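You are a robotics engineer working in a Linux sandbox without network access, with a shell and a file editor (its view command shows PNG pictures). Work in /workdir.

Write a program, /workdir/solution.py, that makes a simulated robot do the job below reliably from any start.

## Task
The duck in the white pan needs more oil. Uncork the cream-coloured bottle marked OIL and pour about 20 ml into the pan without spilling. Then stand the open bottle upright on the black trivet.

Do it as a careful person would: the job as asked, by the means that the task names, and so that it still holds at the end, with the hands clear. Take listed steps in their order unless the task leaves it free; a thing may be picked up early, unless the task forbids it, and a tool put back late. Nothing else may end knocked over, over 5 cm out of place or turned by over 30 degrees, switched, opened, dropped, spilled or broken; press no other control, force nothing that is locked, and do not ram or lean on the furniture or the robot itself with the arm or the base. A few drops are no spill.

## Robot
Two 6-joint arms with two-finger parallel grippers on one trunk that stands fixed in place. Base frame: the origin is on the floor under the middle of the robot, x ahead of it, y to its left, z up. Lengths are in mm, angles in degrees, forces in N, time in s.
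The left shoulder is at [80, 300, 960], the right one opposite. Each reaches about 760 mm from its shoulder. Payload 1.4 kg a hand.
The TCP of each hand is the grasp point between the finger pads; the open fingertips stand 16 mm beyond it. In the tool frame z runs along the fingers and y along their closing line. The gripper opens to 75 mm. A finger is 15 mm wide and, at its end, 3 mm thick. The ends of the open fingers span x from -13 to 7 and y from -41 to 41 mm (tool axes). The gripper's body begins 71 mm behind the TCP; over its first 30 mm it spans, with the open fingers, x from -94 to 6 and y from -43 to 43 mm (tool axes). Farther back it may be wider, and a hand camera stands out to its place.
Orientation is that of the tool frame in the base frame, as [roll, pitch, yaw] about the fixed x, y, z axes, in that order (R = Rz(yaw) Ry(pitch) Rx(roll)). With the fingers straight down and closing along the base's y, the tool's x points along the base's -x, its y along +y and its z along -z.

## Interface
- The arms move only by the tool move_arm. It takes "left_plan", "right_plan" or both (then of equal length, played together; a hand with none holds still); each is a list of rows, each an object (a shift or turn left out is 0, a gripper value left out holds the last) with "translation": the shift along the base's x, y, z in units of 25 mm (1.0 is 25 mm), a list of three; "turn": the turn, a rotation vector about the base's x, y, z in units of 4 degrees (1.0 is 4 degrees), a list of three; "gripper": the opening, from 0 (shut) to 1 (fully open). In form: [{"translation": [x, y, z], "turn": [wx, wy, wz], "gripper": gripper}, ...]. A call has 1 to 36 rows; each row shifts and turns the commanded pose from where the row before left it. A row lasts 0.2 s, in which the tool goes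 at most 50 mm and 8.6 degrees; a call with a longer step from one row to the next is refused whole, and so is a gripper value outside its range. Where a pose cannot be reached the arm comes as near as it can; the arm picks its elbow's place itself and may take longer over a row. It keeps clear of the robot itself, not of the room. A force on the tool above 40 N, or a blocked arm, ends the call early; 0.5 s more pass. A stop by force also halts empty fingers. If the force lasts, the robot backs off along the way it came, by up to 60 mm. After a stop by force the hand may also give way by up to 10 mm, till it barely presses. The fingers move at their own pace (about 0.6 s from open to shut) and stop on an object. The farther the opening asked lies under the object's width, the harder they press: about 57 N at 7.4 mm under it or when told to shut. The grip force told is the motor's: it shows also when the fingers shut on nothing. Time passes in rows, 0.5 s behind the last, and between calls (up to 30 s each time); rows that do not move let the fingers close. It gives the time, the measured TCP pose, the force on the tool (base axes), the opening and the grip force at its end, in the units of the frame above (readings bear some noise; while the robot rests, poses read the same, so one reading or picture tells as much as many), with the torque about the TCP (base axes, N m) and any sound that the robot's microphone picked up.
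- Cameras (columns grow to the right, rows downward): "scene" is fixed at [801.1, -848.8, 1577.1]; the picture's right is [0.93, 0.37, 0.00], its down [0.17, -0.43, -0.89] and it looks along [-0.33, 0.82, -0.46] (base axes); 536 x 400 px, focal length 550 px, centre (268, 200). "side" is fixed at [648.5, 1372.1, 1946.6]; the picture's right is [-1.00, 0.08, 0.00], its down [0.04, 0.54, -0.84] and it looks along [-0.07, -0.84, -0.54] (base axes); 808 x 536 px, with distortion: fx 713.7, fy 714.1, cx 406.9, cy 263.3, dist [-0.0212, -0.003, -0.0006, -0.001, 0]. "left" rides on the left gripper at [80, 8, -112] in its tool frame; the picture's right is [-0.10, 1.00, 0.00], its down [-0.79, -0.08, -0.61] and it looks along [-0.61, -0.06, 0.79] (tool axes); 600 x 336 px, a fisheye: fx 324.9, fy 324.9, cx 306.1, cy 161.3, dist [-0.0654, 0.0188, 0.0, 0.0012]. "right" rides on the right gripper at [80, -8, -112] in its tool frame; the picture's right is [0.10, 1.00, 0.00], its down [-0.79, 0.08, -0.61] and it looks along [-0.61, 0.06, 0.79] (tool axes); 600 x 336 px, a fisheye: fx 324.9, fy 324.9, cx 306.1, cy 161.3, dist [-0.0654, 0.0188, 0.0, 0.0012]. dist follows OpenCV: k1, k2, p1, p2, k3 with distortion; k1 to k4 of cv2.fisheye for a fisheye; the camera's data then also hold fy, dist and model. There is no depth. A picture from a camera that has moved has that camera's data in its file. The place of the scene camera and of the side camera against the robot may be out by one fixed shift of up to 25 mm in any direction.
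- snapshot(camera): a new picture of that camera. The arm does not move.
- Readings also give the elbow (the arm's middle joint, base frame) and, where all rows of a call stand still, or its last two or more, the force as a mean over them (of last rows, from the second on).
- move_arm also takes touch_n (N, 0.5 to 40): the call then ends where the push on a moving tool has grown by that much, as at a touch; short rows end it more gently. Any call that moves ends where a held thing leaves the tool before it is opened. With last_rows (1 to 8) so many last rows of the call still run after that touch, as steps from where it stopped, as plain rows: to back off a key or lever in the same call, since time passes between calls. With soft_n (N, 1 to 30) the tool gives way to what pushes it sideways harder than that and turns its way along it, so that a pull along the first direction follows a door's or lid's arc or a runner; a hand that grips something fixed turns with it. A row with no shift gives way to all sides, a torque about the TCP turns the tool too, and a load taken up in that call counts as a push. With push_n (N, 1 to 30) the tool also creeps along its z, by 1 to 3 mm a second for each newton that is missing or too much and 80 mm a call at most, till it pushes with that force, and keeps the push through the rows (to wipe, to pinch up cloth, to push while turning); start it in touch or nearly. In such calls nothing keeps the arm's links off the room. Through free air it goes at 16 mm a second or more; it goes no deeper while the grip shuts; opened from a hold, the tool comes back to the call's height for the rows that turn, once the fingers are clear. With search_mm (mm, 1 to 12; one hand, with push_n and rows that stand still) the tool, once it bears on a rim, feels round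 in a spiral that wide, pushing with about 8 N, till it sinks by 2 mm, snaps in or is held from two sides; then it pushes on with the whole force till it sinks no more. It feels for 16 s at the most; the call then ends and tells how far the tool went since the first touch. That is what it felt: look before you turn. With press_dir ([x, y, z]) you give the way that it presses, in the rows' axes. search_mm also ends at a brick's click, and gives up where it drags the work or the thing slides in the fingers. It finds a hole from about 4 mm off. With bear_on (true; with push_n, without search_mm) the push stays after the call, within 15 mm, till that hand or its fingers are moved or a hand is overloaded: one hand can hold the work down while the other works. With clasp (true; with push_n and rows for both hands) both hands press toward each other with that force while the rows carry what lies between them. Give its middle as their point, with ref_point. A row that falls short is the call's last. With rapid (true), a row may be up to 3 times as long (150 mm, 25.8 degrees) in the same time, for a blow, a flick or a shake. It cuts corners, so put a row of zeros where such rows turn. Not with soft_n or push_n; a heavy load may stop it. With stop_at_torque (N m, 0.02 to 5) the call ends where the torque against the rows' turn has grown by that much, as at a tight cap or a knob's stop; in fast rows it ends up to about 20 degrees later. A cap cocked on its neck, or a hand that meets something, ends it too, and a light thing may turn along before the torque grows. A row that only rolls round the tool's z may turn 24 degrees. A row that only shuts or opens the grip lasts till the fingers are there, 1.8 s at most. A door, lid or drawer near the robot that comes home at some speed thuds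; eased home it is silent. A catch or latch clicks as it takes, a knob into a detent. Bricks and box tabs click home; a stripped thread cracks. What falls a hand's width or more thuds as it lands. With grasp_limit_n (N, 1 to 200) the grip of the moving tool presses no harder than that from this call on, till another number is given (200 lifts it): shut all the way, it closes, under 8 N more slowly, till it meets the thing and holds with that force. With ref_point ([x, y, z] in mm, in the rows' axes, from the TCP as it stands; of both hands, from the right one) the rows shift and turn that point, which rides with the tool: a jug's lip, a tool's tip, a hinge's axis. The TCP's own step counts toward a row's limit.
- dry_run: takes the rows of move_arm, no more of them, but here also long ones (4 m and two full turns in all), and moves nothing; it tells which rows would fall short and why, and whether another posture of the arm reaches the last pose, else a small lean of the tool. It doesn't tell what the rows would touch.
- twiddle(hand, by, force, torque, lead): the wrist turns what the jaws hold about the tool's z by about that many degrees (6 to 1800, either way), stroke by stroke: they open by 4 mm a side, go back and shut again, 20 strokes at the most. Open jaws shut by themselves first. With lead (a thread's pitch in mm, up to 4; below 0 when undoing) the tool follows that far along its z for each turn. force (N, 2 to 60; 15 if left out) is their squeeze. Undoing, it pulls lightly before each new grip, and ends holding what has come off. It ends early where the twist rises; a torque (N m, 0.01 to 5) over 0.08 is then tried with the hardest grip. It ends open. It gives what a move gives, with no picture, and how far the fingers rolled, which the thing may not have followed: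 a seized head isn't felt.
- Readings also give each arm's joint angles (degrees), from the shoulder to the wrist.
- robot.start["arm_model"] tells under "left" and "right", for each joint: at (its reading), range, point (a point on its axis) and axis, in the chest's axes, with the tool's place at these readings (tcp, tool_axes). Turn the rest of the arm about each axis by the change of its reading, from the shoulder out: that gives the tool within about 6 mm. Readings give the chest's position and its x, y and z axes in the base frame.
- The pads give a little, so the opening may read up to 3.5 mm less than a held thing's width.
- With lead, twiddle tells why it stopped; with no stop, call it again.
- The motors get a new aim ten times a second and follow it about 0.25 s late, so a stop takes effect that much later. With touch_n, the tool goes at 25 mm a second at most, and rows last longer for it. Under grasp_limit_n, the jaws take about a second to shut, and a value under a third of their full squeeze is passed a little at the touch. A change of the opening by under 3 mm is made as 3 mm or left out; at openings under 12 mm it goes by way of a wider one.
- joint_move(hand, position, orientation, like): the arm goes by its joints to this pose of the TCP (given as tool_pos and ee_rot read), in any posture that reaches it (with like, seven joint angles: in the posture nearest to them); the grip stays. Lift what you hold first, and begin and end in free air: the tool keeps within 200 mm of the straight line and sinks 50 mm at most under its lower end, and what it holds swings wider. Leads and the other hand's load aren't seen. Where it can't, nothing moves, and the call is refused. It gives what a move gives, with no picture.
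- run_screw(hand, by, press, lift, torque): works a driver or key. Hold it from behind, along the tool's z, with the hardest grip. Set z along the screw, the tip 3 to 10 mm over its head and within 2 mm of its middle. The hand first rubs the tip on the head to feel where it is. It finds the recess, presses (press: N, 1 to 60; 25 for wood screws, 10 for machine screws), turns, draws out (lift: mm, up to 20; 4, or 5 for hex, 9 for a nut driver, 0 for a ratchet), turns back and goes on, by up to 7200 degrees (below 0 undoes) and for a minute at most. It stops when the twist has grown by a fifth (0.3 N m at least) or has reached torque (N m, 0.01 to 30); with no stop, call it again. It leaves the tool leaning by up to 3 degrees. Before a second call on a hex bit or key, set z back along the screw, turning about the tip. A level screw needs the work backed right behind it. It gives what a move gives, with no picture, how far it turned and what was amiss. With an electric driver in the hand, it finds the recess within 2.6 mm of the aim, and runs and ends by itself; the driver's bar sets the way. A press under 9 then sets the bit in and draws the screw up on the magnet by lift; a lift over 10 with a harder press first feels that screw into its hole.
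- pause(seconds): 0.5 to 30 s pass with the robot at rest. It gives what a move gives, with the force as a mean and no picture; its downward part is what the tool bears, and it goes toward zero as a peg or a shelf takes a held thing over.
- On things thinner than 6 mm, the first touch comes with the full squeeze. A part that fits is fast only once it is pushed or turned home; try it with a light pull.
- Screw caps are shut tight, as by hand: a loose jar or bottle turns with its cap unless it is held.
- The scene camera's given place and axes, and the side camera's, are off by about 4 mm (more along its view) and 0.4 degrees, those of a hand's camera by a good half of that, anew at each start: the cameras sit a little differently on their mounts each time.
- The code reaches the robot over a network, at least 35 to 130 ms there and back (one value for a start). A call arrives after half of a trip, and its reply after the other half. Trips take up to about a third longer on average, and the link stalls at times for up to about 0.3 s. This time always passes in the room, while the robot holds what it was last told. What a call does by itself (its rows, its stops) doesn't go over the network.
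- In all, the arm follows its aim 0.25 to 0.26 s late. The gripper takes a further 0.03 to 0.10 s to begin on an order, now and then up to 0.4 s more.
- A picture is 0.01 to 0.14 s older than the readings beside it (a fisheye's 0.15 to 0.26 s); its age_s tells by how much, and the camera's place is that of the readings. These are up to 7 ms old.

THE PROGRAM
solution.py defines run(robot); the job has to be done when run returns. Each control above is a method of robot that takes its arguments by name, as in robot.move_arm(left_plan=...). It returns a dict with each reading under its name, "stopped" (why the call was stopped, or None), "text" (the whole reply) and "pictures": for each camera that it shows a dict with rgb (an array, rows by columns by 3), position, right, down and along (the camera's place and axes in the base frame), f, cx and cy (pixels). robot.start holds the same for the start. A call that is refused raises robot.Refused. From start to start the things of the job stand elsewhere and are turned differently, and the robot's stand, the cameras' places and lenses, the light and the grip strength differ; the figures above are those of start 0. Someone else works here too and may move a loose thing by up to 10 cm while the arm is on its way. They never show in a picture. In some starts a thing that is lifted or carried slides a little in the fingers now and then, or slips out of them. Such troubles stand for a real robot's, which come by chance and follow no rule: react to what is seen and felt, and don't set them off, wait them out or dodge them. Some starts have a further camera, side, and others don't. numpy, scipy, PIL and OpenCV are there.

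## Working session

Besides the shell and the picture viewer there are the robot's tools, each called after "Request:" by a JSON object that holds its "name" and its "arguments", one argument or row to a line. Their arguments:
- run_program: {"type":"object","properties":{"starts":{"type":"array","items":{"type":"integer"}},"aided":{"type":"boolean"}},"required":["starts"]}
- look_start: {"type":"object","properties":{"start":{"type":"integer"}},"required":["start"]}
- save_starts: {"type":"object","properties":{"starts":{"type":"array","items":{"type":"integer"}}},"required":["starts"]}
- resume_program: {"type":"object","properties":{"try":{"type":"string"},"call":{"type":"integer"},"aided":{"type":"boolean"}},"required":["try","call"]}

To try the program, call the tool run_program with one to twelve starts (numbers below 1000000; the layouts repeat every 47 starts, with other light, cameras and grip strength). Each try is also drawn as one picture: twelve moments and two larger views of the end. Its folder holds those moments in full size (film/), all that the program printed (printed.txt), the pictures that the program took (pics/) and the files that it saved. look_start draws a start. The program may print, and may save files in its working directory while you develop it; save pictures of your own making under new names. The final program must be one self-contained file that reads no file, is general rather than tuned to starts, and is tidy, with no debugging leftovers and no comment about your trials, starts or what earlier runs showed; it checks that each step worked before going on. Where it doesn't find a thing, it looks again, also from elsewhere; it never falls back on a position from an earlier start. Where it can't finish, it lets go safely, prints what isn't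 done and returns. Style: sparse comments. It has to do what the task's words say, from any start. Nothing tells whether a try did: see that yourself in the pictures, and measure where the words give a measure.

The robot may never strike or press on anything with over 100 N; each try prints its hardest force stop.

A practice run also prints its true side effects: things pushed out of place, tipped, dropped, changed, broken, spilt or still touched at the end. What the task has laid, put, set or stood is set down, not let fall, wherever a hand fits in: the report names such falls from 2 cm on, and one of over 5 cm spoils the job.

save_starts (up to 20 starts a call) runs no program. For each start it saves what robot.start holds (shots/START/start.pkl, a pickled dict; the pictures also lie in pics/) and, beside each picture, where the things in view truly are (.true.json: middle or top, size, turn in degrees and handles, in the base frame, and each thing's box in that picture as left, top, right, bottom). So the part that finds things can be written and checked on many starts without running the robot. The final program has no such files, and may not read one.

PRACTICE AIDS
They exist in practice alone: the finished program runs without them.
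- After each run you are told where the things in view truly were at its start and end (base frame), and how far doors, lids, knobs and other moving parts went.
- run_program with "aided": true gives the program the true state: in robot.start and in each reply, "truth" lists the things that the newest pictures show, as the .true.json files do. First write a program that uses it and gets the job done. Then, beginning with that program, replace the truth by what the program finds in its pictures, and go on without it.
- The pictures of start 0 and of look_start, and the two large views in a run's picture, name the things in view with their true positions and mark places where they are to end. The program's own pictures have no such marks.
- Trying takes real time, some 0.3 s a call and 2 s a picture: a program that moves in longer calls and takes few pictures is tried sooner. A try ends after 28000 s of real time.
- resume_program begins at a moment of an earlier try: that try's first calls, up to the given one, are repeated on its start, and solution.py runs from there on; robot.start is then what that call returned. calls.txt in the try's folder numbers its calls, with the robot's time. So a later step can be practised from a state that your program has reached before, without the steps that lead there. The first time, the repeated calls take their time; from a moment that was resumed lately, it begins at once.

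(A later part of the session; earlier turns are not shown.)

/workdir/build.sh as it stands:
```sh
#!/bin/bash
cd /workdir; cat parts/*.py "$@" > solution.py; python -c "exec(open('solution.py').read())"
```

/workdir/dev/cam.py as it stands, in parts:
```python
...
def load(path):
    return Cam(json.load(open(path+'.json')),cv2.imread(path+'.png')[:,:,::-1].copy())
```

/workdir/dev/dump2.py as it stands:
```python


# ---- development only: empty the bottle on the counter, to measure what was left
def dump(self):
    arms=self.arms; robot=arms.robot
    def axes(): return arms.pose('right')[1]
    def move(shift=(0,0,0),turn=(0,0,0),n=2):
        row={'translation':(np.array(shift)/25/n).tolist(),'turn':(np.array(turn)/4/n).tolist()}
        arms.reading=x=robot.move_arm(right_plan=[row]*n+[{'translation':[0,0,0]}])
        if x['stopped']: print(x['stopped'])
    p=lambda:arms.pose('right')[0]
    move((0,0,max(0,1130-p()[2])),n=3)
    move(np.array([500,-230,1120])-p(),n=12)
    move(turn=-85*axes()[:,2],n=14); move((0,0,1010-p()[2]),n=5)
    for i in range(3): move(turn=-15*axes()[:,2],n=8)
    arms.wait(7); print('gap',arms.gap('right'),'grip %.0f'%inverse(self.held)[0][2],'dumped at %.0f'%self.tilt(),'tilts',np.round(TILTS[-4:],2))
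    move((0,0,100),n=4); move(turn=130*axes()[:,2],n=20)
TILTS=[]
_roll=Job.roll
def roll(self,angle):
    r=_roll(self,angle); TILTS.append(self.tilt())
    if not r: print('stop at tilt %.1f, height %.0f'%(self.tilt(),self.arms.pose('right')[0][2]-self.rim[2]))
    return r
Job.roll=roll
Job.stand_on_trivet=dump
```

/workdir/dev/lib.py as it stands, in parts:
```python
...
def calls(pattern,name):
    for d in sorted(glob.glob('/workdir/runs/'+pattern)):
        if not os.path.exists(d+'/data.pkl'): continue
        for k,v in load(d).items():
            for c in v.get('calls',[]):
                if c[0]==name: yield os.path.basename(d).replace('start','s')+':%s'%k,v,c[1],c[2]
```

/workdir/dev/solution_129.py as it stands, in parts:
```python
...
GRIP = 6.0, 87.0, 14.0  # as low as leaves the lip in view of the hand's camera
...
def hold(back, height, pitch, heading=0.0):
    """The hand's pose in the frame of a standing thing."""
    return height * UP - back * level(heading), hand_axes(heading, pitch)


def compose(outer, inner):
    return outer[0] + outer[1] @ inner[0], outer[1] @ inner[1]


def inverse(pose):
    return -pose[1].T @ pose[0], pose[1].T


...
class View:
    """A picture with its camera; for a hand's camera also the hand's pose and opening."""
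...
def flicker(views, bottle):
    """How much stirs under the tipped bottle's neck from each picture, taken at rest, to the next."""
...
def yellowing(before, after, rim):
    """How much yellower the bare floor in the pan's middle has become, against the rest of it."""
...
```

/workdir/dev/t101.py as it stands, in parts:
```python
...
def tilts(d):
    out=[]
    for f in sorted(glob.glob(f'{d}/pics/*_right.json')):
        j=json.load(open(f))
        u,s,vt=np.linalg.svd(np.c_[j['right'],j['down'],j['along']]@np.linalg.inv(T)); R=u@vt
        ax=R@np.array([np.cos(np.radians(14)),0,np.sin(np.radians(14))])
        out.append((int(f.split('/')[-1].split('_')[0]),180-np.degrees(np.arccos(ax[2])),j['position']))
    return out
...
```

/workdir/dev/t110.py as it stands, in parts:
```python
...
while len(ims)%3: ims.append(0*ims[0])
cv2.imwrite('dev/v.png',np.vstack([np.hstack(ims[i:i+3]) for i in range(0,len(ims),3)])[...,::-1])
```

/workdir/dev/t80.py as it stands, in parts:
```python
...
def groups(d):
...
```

View /workdir/dev/v_t88.png

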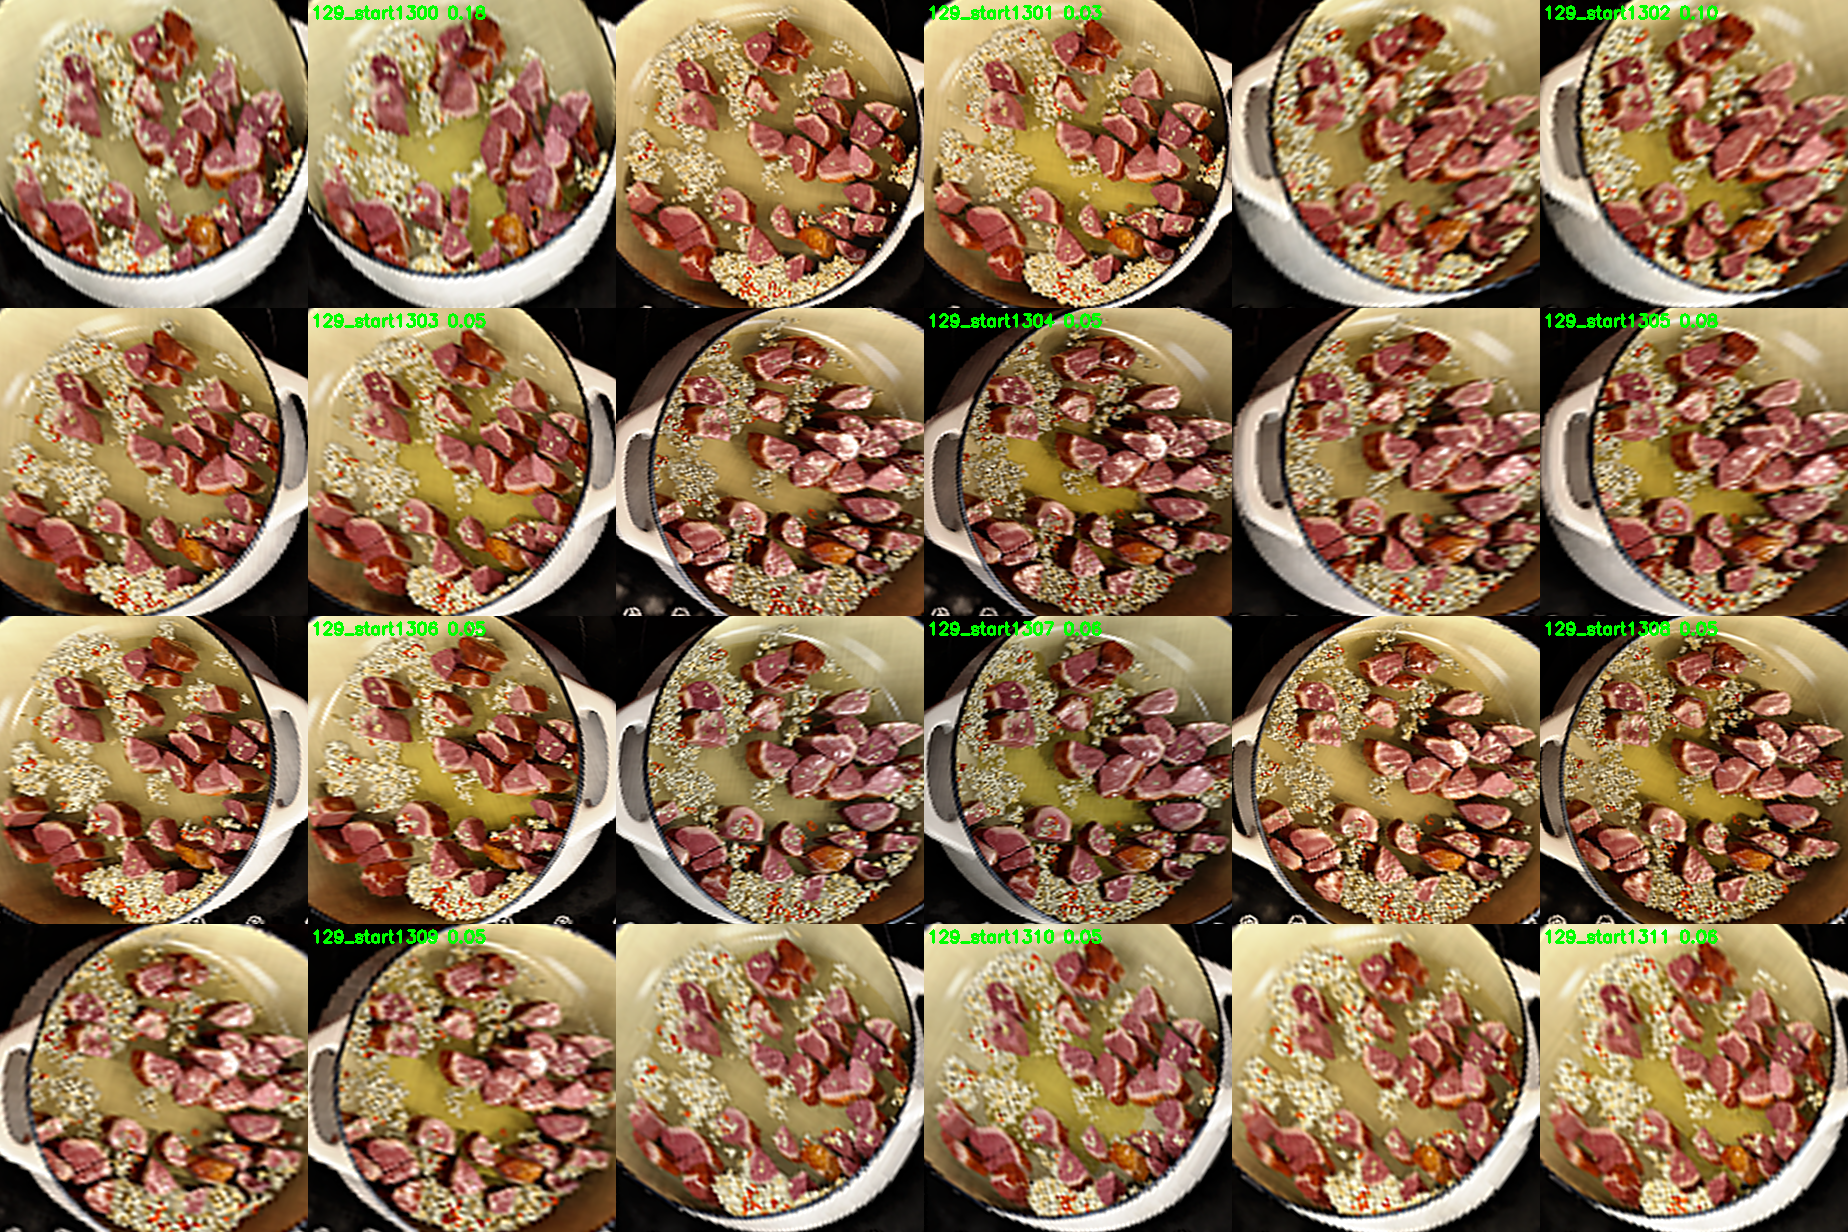

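View /workdir/dev/v_t76.png

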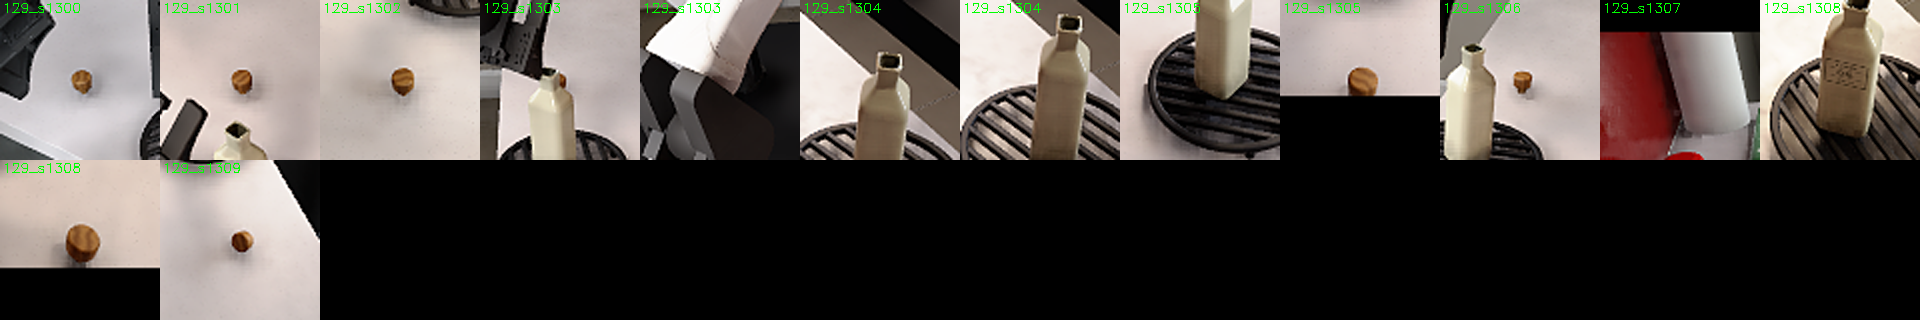

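```bash
cd /workdir; cat dev/t101.py; cat dev/t103.py; ls runs/129_start1301/pics | sed -n '1,6p;230,240p'; cat runs/129_start1301/pics/$(ls runs/129_start1301/pics | grep right.json | sed -n 100p)
```

```text
import numpy as np,sys,glob,json
T=np.c_[[0.10,1,0],[-0.79,0.08,-0.61],[-0.61,0.06,0.79]]
def tilts(d):
    out=[]
    for f in sorted(glob.glob(f'{d}/pics/*_right.json')):
        j=json.load(open(f))
        u,s,vt=np.linalg.svd(np.c_[j['right'],j['down'],j['along']]@np.linalg.inv(T)); R=u@vt
        ax=R@np.array([np.cos(np.radians(14)),0,np.sin(np.radians(14))])
        out.append((int(f.split('/')[-1].split('_')[0]),180-np.degrees(np.arccos(ax[2])),j['position']))
    return out
if __name__=='__main__':
  for d in sorted(glob.glob('/workdir/runs/'+sys.argv[1])):
    o=[x for x in tilts(d) if 66<x[1]<125 and x[2][0]>520]
    jumps=[(b[0],round(a[1],1),round(b[1],1)) for a,b in zip(o,o[1:]) if b[1]-a[1]>2.5 and b[0]-a[0]<6]
    sags=sum(1 for a,b in zip(o,o[1:]) if a[2][2]-b[2][2]>4 and b[0]-a[0]<6 and abs(b[1]-a[1])<2 and abs(a[2][1]-b[2][1])<3)
    if o: print(d.split('/')[-1],'first',round(o[0][1],1),'max',round(max(x[1] for x in o),1),'jumps',jumps,'sags',sags)
import sys,glob,re
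for d in sorted(glob.glob('/workdir/runs/'+sys.argv[1])):
    L=[l.split() for l in open(d+'/calls.txt') if l[0].isdigit()]
    k=[l[3] for l in L]
    n=[L[i][0] for i in range(3,len(k)) if k[i]=='pause' and k[i-1]=='move_arm' and k[i-2]=='move_arm']
    if n: print(d.split('/')[-1],int(d.split('start')[-1])%47,n)
000_left.json
000_left.png
000_right.json
000_right.png
000_scene.json
000_scene.png
215_right.png
216_right.json
216_right.png
217_right.json
217_right.png
218_right.json
218_right.png
220_right.json
220_right.png
221_right.json
221_right.png
{"position": [649.2, -314.8, 1078.2], "right": [-0.2673, 0.0114, -0.9635], "down": [-0.6358, 0.7493, 0.1852], "along": [0.7241, 0.6621, -0.193], "f": 324.9, "cx": 306.1, "cy": 161.3, "fy": 324.9, "dist": [-0.0654, 0.0188, 0.0, 0.0012], "model": "fisheye", "age_s": 0.174}
```

View /workdir/runs/129_start1301/film.png

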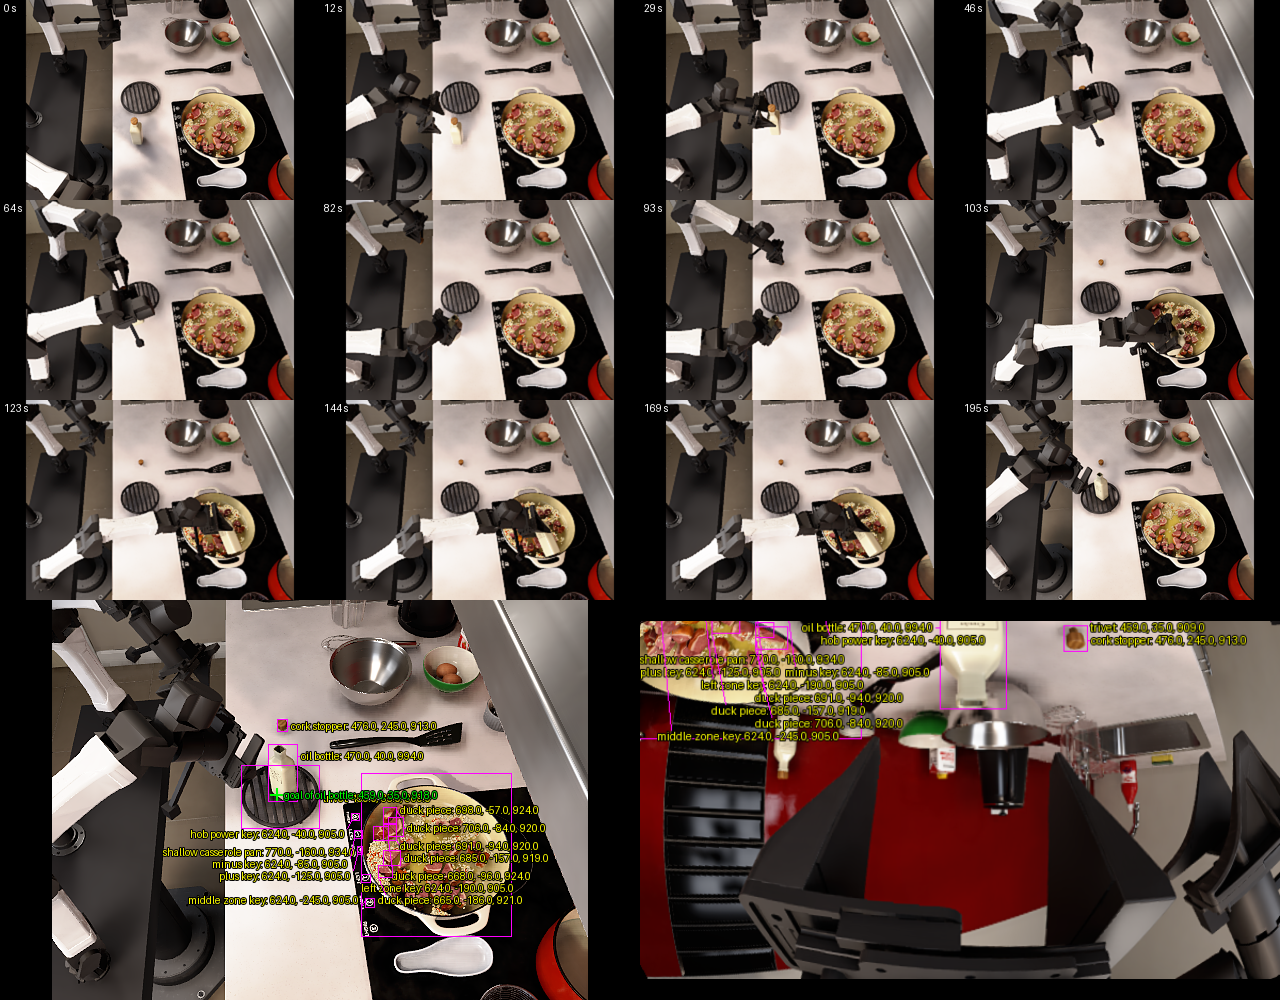

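```bash
cd /workdir; cat > dev/t112.py <<'E'
import sys,json,glob,numpy as np,cv2
sys.path.insert(0,'dev')
from t101 import tilts,T
exec(open('dev/solution_129.py').read())
d='runs/'+sys.argv[1]; lo,hi=int(sys.argv[2]),int(sys.argv[3]); rim=np.array(eval(sys.argv[4]),float)
def view(n):
    j=json.load(open(f'{d}/pics/{n:03d}_right.json')); j['rgb']=cv2.imread(f'{d}/pics/{n:03d}_right.png')[...,::-1]
    u,s,vt=np.linalg.svd(np.c_[j['right'],j['down'],j['along']]@np.linalg.inv(T)); R=u@vt
    return View(j,(np.array(j['position'])-R@[80,-8,-112],R),48.5)
ts=[x for x in tilts(d) if lo<=x[0]<=hi]; groups=[]
for x in ts:
    if groups and x[0]==groups[-1][-1][0]+1: groups[-1].append(x)
    else: groups.append([x])
prev=None; ims=[]
for g in groups:
    if len(g)<5: continue
    vs=[view(x[0]) for x in g[-5:]]; b=compose(vs[0].hand,inverse(hold(*GRIP)))
    print(g[0][0],'tilt %.1f z %.0f'%(g[-1][1],vs[0].hand[0][2]),np.round(flicker(vs,b)),'' if prev is None else 'yellow %.3f'%yellowing(prev,vs[-1],rim)); prev=vs[-1]
    im=np.ascontiguousarray(vs[-1].rgb.astype(np.uint8)); cv2.putText(im,str(g[-1][0]),(5,20),0,0.7,(0,255,0),2); ims.append(im)
sel=[ims[i] for i in eval(sys.argv[5])]
cv2.imwrite('dev/v.png',np.vstack([np.hstack(sel[i:i+3]) for i in range(0,len(sel),3)])[...,::-1])
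E
python dev/t112.py 129_start1301 100 325 '[742,-157,1004]' '[24,25,26,-3,-2,-1]'
```

```text
113 tilt 73.8 z 1070 [4. 3. 3. 3.] 
119 tilt 73.9 z 1072 [2. 4. 3. 3.] yellow 0.004
125 tilt 74.4 z 1072 [3. 3. 3. 4.] yellow 0.005
132 tilt 74.6 z 1072 [3. 3. 3. 3.] yellow 0.005
138 tilt 75.3 z 1071 [3. 3. 3. 3.] yellow 0.007
145 tilt 74.7 z 1052 [3. 3. 3. 4.] yellow 0.023
152 tilt 74.9 z 1052 [3. 3. 3. 3.] yellow 0.004
158 tilt 74.9 z 1053 [4. 3. 3. 3.] yellow 0.003
164 tilt 75.6 z 1054 [3. 3. 3. 3.] yellow 0.004
170 tilt 76.1 z 1054 [3. 3. 2. 3.] yellow 0.007
183 tilt 76.7 z 1054 [3. 3. 2. 3.] yellow 0.002
189 tilt 77.3 z 1054 [3. 6. 4. 3.] yellow 0.008
195 tilt 77.8 z 1054 [2. 2. 3. 3.] yellow 0.003
201 tilt 78.4 z 1050 [3. 3. 3. 3.] yellow 0.013
208 tilt 78.8 z 1051 [3. 4. 2. 4.] yellow 0.005
214 tilt 79.3 z 1051 [3. 3. 3. 3.] yellow 0.007
220 tilt 79.3 z 1051 [3. 3. 3. 3.] yellow 0.002
226 tilt 80.2 z 1051 [2. 3. 3. 3.] yellow 0.004
232 tilt 80.8 z 1051 [3. 3. 3. 3.] yellow 0.003
239 tilt 80.9 z 1051 [3. 3. 3. 3.] yellow 0.008
245 tilt 81.4 z 1052 [3. 3. 3. 3.] yellow 0.003
251 tilt 82.0 z 1052 [2. 3. 3. 3.] yellow 0.007
257 tilt 82.5 z 1052 [3. 3. 3. 3.] yellow 0.128
263 tilt 87.4 z 1048 [5. 1. 5. 3.] yellow 0.031
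276 tilt 88.1 z 1046 [5. 3. 3. 3.] yellow 0.037
282 tilt 88.8 z 1046 [4. 3. 3. 3.] yellow 0.009
288 tilt 89.1 z 1046 [3. 4. 3. 2.] yellow 0.009
294 tilt 89.7 z 1047 [4. 2. 2. 3.] yellow 0.008
300 tilt 89.9 z 1047 [10. 12. 19. 18.] yellow 0.017
307 tilt 90.6 z 1042 [ 8. 24. 22. 18.] yellow 0.067
313 tilt 94.7 z 1043 [12. 40. 18. 13.] yellow 0.038
```

View /workdir/dev/v.png

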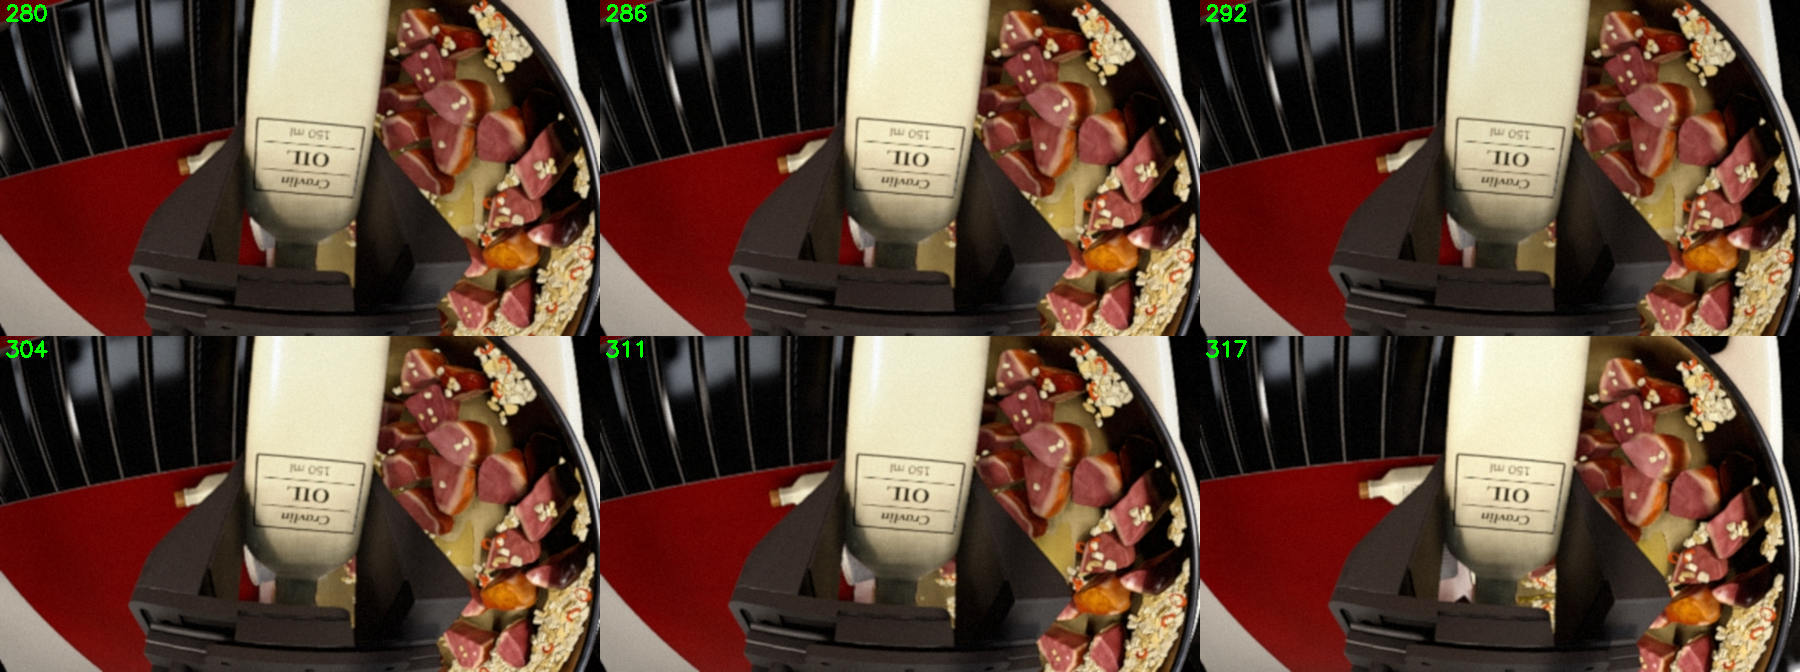

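```bash
cd /workdir; python dev/t112.py 129_start1301 240 282 '[742,-157,1004]' '[1,2,3]' >/dev/null; cp dev/v.png dev/v1.png; python - <<'E'
import cv2,numpy as np
ims=[]
for n in (255,257,258,259,260,261,263,267,276,280,298,317):
    im=cv2.imread(f'runs/129_start1301/pics/{n}_right.png')
    if im is None: continue
    im=cv2.resize(im[130:300,290:520],None,fx=2,fy=2,interpolation=cv2.INTER_CUBIC); cv2.putText(im,str(n),(5,20),0,0.7,(0,255,0),2); ims.append(im)
while len(ims)%4: ims.append(0*ims[0])
cv2.imwrite('dev/v.png',np.vstack([np.hstack(ims[i:i+4]) for i in range(0,len(ims),4)]))
E
grep -v snapshot runs/129_start1301/calls.txt | sed -n '85,125p' | tr '\n' ';'
```

```text
214 151.6 s joint_move;220 153.2 s joint_move;226 154.8 s joint_move;232 156.3 s joint_move;238 157.9 s joint_move;244 159.4 s joint_move;250 161.0 s joint_move;256 162.6 s joint_move;262 164.1 s joint_move;268 165.9 s joint_move;274 167.5 s joint_move;280 169.0 s joint_move;286 170.7 s joint_move;292 172.6 s pause;293 176.5 s move_arm;296 179.7 s move_arm;298 182.0 s move_arm;299 182.9 s move_arm;301 184.2 s move_arm;302 185.0 s move_arm;303 185.8 s move_arm;304 186.6 s move_arm;305 187.3 s move_arm;307 188.7 s move_arm;308 189.8 s move_arm;309 191.4 s move_arm;310 193.1 s move_arm;311 194.5 s move_arm;
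```

View /workdir/dev/v.png

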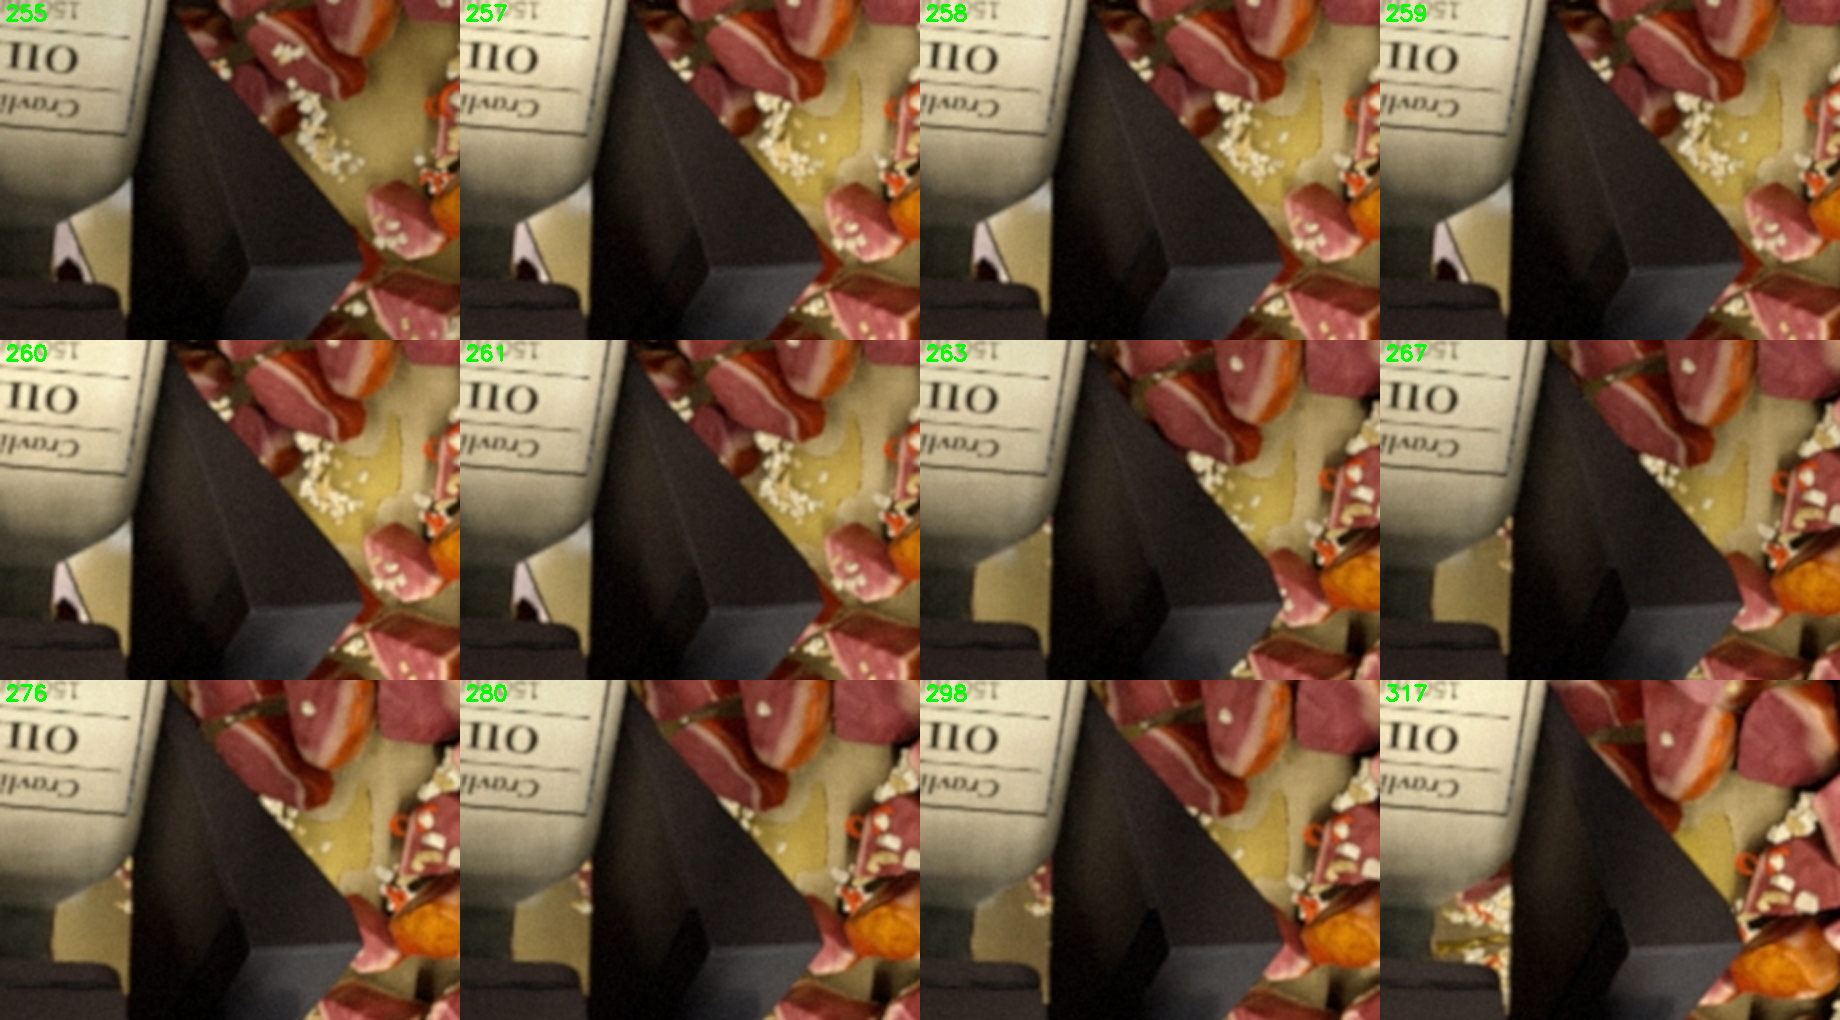

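```bash
cd /workdir; cat > solution.py <<'E'
import numpy as np
from scipy.spatial.transform import Rotation as Ro
def run(robot):
    S={'x':robot.start}
    p=lambda:np.array(S['x']['right_tool_pos'])
    axes=lambda:Ro.from_euler('xyz',S['x']['right_ee_rot'],degrees=True).as_matrix()
    def move(shift=(0,0,0),turn=(0,0,0),n=2):
        row={'translation':(np.array(shift)/25/n).tolist(),'turn':(np.array(turn)/4/n).tolist()}
        S['x']=x=robot.move_arm(right_plan=[row]*n+[{'translation':[0,0,0]}])
        if x['stopped']: print(x['stopped'])
    tilt=lambda:180-np.degrees(np.arccos((axes()@[np.cos(np.radians(14)),0,np.sin(np.radians(14))])[2]))
    print('begin',p(),'tilt %.0f'%tilt(),'gap',S['x']['right_finger_gap'])
    move((0,0,max(0,1130-p()[2])),n=3)
    move(np.array([500,-230,1120])-p(),n=10)
    move(turn=-85*axes()[:,2],n=14); move((0,0,1010-p()[2]),n=5)
    for i in range(3): move(turn=-15*axes()[:,2],n=8)
    S['x']=robot.pause(seconds=7); print('gap',S['x']['right_finger_gap'],'dumped at %.0f'%tilt())
E
python - <<'E'
import glob
for d in sorted(glob.glob('/workdir/runs/129_*')):
    L=[(int(l.split()[0]),float(l.split()[1]),l.split()[3]) for l in open(d+'/calls.txt') if l[0].isdigit()]
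    ps=[i for i,l in enumerate(L) if l[2]=='pause']; after=L[ps[-1]+1]
    pre=[L[i] for i in range(8,ps[-1]) if L[i][2]=='snapshot' and all(L[i-k][2]=='move_arm' for k in range(1,6)) and all(L[i-k][1]-L[i-k-1][1]>2.2 for k in range(1,4))]
    print(d[-4:],'pre',pre,'after',after,len(ps))
E
```

```text
1300 pre [(45, 71.4, 'snapshot')] after (319, 187.1, 'move_arm') 1
1301 pre [(56, 82.2, 'snapshot')] after (293, 176.5, 'move_arm') 1
1302 pre [(47, 71.1, 'snapshot')] after (236, 149.5, 'move_arm') 1
1303 pre [(69, 96.7, 'snapshot')] after (277, 187.4, 'move_arm') 1
1304 pre [(54, 79.2, 'snapshot')] after (237, 165.1, 'move_arm') 1
1305 pre [(40, 59.7, 'snapshot')] after (290, 161.8, 'move_arm') 1
1306 pre [(49, 71.2, 'snapshot')] after (310, 192.1, 'move_arm') 1
1307 pre [(48, 68.5, 'snapshot')] after (276, 164.2, 'move_arm') 1
1308 pre [(49, 70.3, 'snapshot')] after (196, 149.2, 'move_arm') 1
1309 pre [(44, 68.5, 'snapshot')] after (201, 143.2, 'move_arm') 1
1310 pre [(49, 76.4, 'snapshot')] after (213, 153.7, 'move_arm') 1
1311 pre [(44, 68.5, 'snapshot')] after (240, 159.6, 'move_arm') 1
```

Request:
{"name": "resume_program", "arguments": {
  "try": "129_start1301",
  "call": 56
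}}

```text
start 1301: the program ran to its end; ended at 104 s after 8 calls; force stops 0; side effects: oil tipped; spilled 6 ml or g; oil is still touched; oil/cap is still touched; something was spilt; picture: runs/130_start1301/film.png
truly, at the start (base frame, mm): oil bottle middle [437.0, -170.0, 976.0], turned -99.0 degrees; shallow casserole pan middle [770.0, -160.0, 934.0], turned -90.0 degrees; trivet top [459.0, 35.0, 918.0], turned 96.0 degrees; trivet middle [459.0, 35.0, 909.0], turned 96.0 degrees; cork stopper middle [437.0, -170.0, 1055.0], turned -99.0 degrees; top drawer unit drawer middle [640.0, 300.0, 777.0], slid to 0.0 (shut 0.0, open 635.0); steel mixing bowl middle [715.0, 350.0, 950.0], turned -90.0 degrees; right zone key middle [624.0, -300.0, 905.0], slid to -0.0 (shut 0.0, open 2.0); middle zone key middle [624.0, -245.0, 905.0], slid to -0.0 (shut 0.0, open 2.0)
truly, at the end (base frame, mm): oil bottle middle [522.0, -232.0, 979.0], turned 50.0 degrees; shallow casserole pan middle [770.0, -160.0, 934.0], turned -90.0 degrees; trivet top [459.0, 35.0, 918.0], turned 96.0 degrees; cork stopper middle [307.0, 237.0, 1087.0], turned 77.0 degrees; middle zone key middle [624.0, -245.0, 905.0], slid to -0.0 (shut 0.0, open 2.0); left zone key middle [624.0, -190.0, 905.0], slid to -0.0 (shut 0.0, open 2.0); right zone key middle [624.0, -300.0, 905.0], slid to -0.0 (shut 0.0, open 2.0); duck piece middle [665.0, -186.0, 921.0], turned -90.0 degrees; plus key middle [624.0, -125.0, 905.0], slid to -0.0 (shut 0.0, open 2.0); duck piece middle [680.0, -240.0, 921.0], turned -90.0 degrees; duck piece middle [690.0, -204.0, 923.0], turned -90.0 degrees; duck piece middle [685.0, -157.0, 919.0], turned -90.0 degrees; minus key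 middle [624.0, -85.0, 905.0], slid to -0.0 (shut 0.0, open 2.0); duck piece middle [704.0, -258.0, 924.0], turned -90.0 degrees; duck piece middle [704.0, -220.0, 920.0], turned -90.0 degrees; duck piece middle [668.0, -96.0, 924.0], turned -90.0 degrees
truly, parts that move: top drawer unit drawer slides from 0 (shut) to 635 (open) mm: 0 at the start, 0 to 0 on the way, 0 at the end; right zone key slides from 0 (shut) to 2 (open) mm: -0 at the start, -0 to -0 on the way, -0 at the end; middle zone key slides from 0 (shut) to 2 (open) mm: -0 at the start, -0 to -0 on the way, -0 at the end; left zone key slides from 0 (shut) to 2 (open) mm: -0 at the start, -0 to -0 on the way, -0 at the end; plus key slides from 0 (shut) to 2 (open) mm: -0 at the start, -0 to -0 on the way, -0 at the end; minus key slides from 0 (shut) to 2 (open) mm: -0 at the start, -0 to -0 on the way, -0 at the end; hob power key slides from 0 (shut) to 2 (open) mm: -0 at the start, -0 to -0 on the way, -0 at the end
begin [ 423.4 -186.1 1079.3] tilt 2 gap 48.5
gap 48.5 dumped at 96
```

Request:
{"name": "resume_program", "arguments": {
  "try": "129_start1301",
  "call": 293
}}

```text
start 1301: the program ran to its end; ended at 200 s after 8 calls; force stops 0; side effects: oil tipped; spilled 80 ml or g; oil is still touched; something was spilt; picture: runs/131_start1301/film.png
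truly, at the start (base frame, mm): oil bottle middle [437.0, -170.0, 976.0], turned -99.0 degrees; shallow casserole pan middle [770.0, -160.0, 934.0], turned -90.0 degrees; trivet top [459.0, 35.0, 918.0], turned 96.0 degrees; trivet middle [459.0, 35.0, 909.0], turned 96.0 degrees; cork stopper middle [437.0, -170.0, 1055.0], turned -99.0 degrees; top drawer unit drawer middle [640.0, 300.0, 777.0], slid to 0.0 (shut 0.0, open 635.0); steel mixing bowl middle [715.0, 350.0, 950.0], turned -90.0 degrees; right zone key middle [624.0, -300.0, 905.0], slid to -0.0 (shut 0.0, open 2.0); middle zone key middle [624.0, -245.0, 905.0], slid to -0.0 (shut 0.0, open 2.0)
truly, at the end (base frame, mm): oil bottle middle [520.0, -240.0, 986.0], turned 58.0 degrees; shallow casserole pan middle [770.0, -160.0, 934.0], turned -90.0 degrees; trivet top [459.0, 35.0, 918.0], turned 96.0 degrees; middle zone key middle [624.0, -245.0, 905.0], slid to -0.0 (shut 0.0, open 2.0); left zone key middle [624.0, -190.0, 905.0], slid to -0.0 (shut 0.0, open 2.0); right zone key middle [624.0, -300.0, 905.0], slid to -0.0 (shut 0.0, open 2.0); duck piece middle [665.0, -186.0, 921.0], turned -90.0 degrees; plus key middle [624.0, -125.0, 905.0], slid to -0.0 (shut 0.0, open 2.0); duck piece middle [680.0, -240.0, 921.0], turned -90.0 degrees; duck piece middle [690.0, -204.0, 923.0], turned -90.0 degrees; duck piece middle [685.0, -157.0, 919.0], turned -90.0 degrees; duck piece middle [704.0, -258.0, 924.0], turned -90.0 degrees; minus key middle [624.0, -85.0, 905.0], slid to -0.0 (shut 0.0, open 2.0); duck piece middle [704.0, -220.0, 920.0], turned -90.0 degrees; duck piece middle [709.0, -173.0, 918.0], turned -90.0 degrees; duck piece middle [668.0, -96.0, 924.0], turned -90.0 degrees
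truly, parts that move: top drawer unit drawer slides from 0 (shut) to 635 (open) mm: 0 at the start, 0 to 0 on the way, 0 at the end; right zone key slides from 0 (shut) to 2 (open) mm: -0 at the start, -0 to -0 on the way, -0 at the end; middle zone key slides from 0 (shut) to 2 (open) mm: -0 at the start, -0 to -0 on the way, -0 at the end; left zone key slides from 0 (shut) to 2 (open) mm: -0 at the start, -0 to -0 on the way, -0 at the end; plus key slides from 0 (shut) to 2 (open) mm: -0 at the start, -0 to -0 on the way, -0 at the end; minus key slides from 0 (shut) to 2 (open) mm: -0 at the start, -0 to -0 on the way, -0 at the end; hob power key slides from 0 (shut) to 2 (open) mm: -0 at the start, -0 to -0 on the way, -0 at the end
begin [ 574.9 -292.5 1166.7] tilt 6 gap 48.5
gap 48.5 dumped at 112
```

Request:
{"name": "resume_program", "arguments": {
  "try": "129_start1304",
  "call": 54
}}

```text
start 1304: the program ran to its end; ended at 101 s after 8 calls; force stops 0; side effects: oil tipped; spilled 32 ml or g; oil is still touched; oil/cap is still touched; something was spilt; picture: runs/132_start1304/film.png
truly, at the start (base frame, mm): oil bottle middle [408.0, -40.0, 976.0], turned -123.0 degrees; shallow casserole pan middle [770.0, -60.0, 934.0], turned -90.0 degrees; trivet top [445.0, 139.0, 918.0], turned 101.0 degrees; trivet middle [445.0, 139.0, 909.0], turned 101.0 degrees; cork stopper middle [408.0, -40.0, 1055.0], turned -123.0 degrees; hob power key middle [624.0, 60.0, 905.0], slid to -0.0 (shut 0.0, open 2.0); top drawer unit drawer middle [640.0, 400.0, 777.0], slid to 0.0 (shut 0.0, open 635.0); slotted turner middle [758.0, 267.0, 916.0], turned -2.0 degrees; minus key middle [624.0, 15.0, 905.0], slid to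 -0.0 (shut 0.0, open 2.0); steel mixing bowl middle [715.0, 450.0, 950.0], turned -90.0 degrees
truly, at the end (base frame, mm): oil bottle middle [519.0, -229.0, 992.0], turned -119.0 degrees; shallow casserole pan middle [770.0, -60.0, 934.0], turned -90.0 degrees; trivet top [445.0, 139.0, 918.0], turned 101.0 degrees; cork stopper middle [317.0, 298.0, 1084.0], turned -2.0 degrees; right zone key middle [624.0, -200.0, 905.0], slid to -0.0 (shut 0.0, open 2.0); middle zone key middle [624.0, -145.0, 905.0], slid to -0.0 (shut 0.0, open 2.0); left zone key middle [624.0, -90.0, 905.0], slid to -0.0 (shut 0.0, open 2.0); duck piece middle [680.0, -140.0, 921.0], turned -90.0 degrees; duck piece middle [704.0, -158.0, 924.0], turned -90.0 degrees; duck piece middle [665.0, -86.0, 921.0], turned -90.0 degrees; duck piece middle [720.0, -168.0, 921.0], turned -90.0 degrees; duck piece middle [690.0, -104.0, 923.0], turned -90.0 degrees; duck piece middle [704.0, -120.0, 920.0], turned -90.0 degrees; duck piece middle [728.0, -144.0, 922.0], turned -90.0 degrees; duck piece middle [685.0, -57.0, 919.0], turned -90.0 degrees; spoon rest middle [743.0, -275.0, 915.0], turned -89.0 degrees
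truly, parts that move: hob power key slides from 0 (shut) to 2 (open) mm: -0 at the start, -0 to -0 on the way, -0 at the end; top drawer unit drawer slides from 0 (shut) to 635 (open) mm: 0 at the start, 0 to 0 on the way, 0 at the end; minus key slides from 0 (shut) to 2 (open) mm: -0 at the start, -0 to -0 on the way, -0 at the end; middle zone key slides from 0 (shut) to 2 (open) mm: -0 at the start, -0 to -0 on the way, -0 at the end; right zone key slides from 0 (shut) to 2 (open) mm: -0 at the start, -0 to -0 on the way, -0 at the end; left zone key slides from 0 (shut) to 2 (open) mm: -0 at the start, -0 to -0 on the way, -0 at the end; plus key slides from 0 (shut) to 2 (open) mm: -0 at the start, -0 to -0 on the way, -0 at the end
begin [ 424.9 -185.3 1079. ] tilt 2 gap 42.8
gap 42.8 dumped at 96
```

Request:
{"name": "resume_program", "arguments": {
  "try": "129_start1304",
  "call": 237
}}

```text
start 1304: the program ran to its end; ended at 188 s after 8 calls; force stops 0; side effects: oil tipped; spilled 79 ml or g; oil is still touched; something was spilt; picture: runs/133_start1304/film.png
truly, at the start (base frame, mm): oil bottle middle [408.0, -40.0, 976.0], turned -123.0 degrees; shallow casserole pan middle [770.0, -60.0, 934.0], turned -90.0 degrees; trivet top [445.0, 139.0, 918.0], turned 101.0 degrees; trivet middle [445.0, 139.0, 909.0], turned 101.0 degrees; cork stopper middle [408.0, -40.0, 1055.0], turned -123.0 degrees; hob power key middle [624.0, 60.0, 905.0], slid to -0.0 (shut 0.0, open 2.0); top drawer unit drawer middle [640.0, 400.0, 777.0], slid to 0.0 (shut 0.0, open 635.0); slotted turner middle [758.0, 267.0, 916.0], turned -2.0 degrees; minus key middle [624.0, 15.0, 905.0], slid to -0.0 (shut 0.0, open 2.0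); steel mixing bowl middle [715.0, 450.0, 950.0], turned -90.0 degrees
truly, at the end (base frame, mm): oil bottle middle [514.0, -237.0, 994.0], turned -146.0 degrees; shallow casserole pan middle [770.0, -60.0, 934.0], turned -90.0 degrees; trivet top [445.0, 139.0, 918.0], turned 101.0 degrees; right zone key middle [624.0, -200.0, 905.0], slid to -0.0 (shut 0.0, open 2.0); middle zone key middle [624.0, -145.0, 905.0], slid to -0.0 (shut 0.0, open 2.0); left zone key middle [624.0, -90.0, 905.0], slid to -0.0 (shut 0.0, open 2.0); duck piece middle [680.0, -140.0, 921.0], turned -90.0 degrees; duck piece middle [704.0, -158.0, 924.0], turned -90.0 degrees; duck piece middle [665.0, -86.0, 921.0], turned -90.0 degrees; duck piece middle [720.0, -168.0, 921.0], turned -90.0 degrees; duck piece middle [690.0, -104.0, 923.0], turned -90.0 degrees; duck piece middle [704.0, -120.0, 920.0], turned -90.0 degrees; duck piece middle [728.0, -144.0, 922.0], turned -90.0 degrees; duck piece middle [685.0, -57.0, 919.0], turned -90.0 degrees; spoon rest middle [743.0, -275.0, 915.0], turned -89.0 degrees; top pan drawer unit pan drawer middle [639.0, -300.0, 776.0], slid to 0.0 (shut 0.0, open 635.0)
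truly, parts that move: hob power key slides from 0 (shut) to 2 (open) mm: -0 at the start, -0 to -0 on the way, -0 at the end; top drawer unit drawer slides from 0 (shut) to 635 (open) mm: 0 at the start, 0 to 0 on the way, 0 at the end; minus key slides from 0 (shut) to 2 (open) mm: -0 at the start, -0 to -0 on the way, -0 at the end; right zone key slides from 0 (shut) to 2 (open) mm: -0 at the start, -0 to -0 on the way, -0 at the end; middle zone key slides from 0 (shut) to 2 (open) mm: -0 at the start, -0 to -0 on the way, -0 at the end; left zone key slides from 0 (shut) to 2 (open) mm: -0 at the start, -0 to -0 on the way, -0 at the end; top pan drawer unit pan drawer slides from 0 (shut) to 635 (open) mm: 0 at the start, 0 to 0 on the way, 0 at the end
begin [ 585.8 -176.7 1193.8] tilt 10 gap 42.8
gap 42.7 dumped at 110
```

```bash
cd /workdir; cat dev/total.py; ./build.sh dev/total.py dev/dump2.py && diff <(tail -n 32 solution.py) <(tail -n 32 runs/121_start1019/solution.py) && echo same-as-121
```

```text
def no_pour(self):
    self.find_trivet(); self.secure(); self.find_pan()
    self.arms.go(0.8, right=self.over_pan(0, ASIDE))
    self.arms.shift(0.5, right=(np.zeros(3), -3 * self.arms.pose('right')[1][:, 2]))
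Job.pour=no_pour
same-as-121
```

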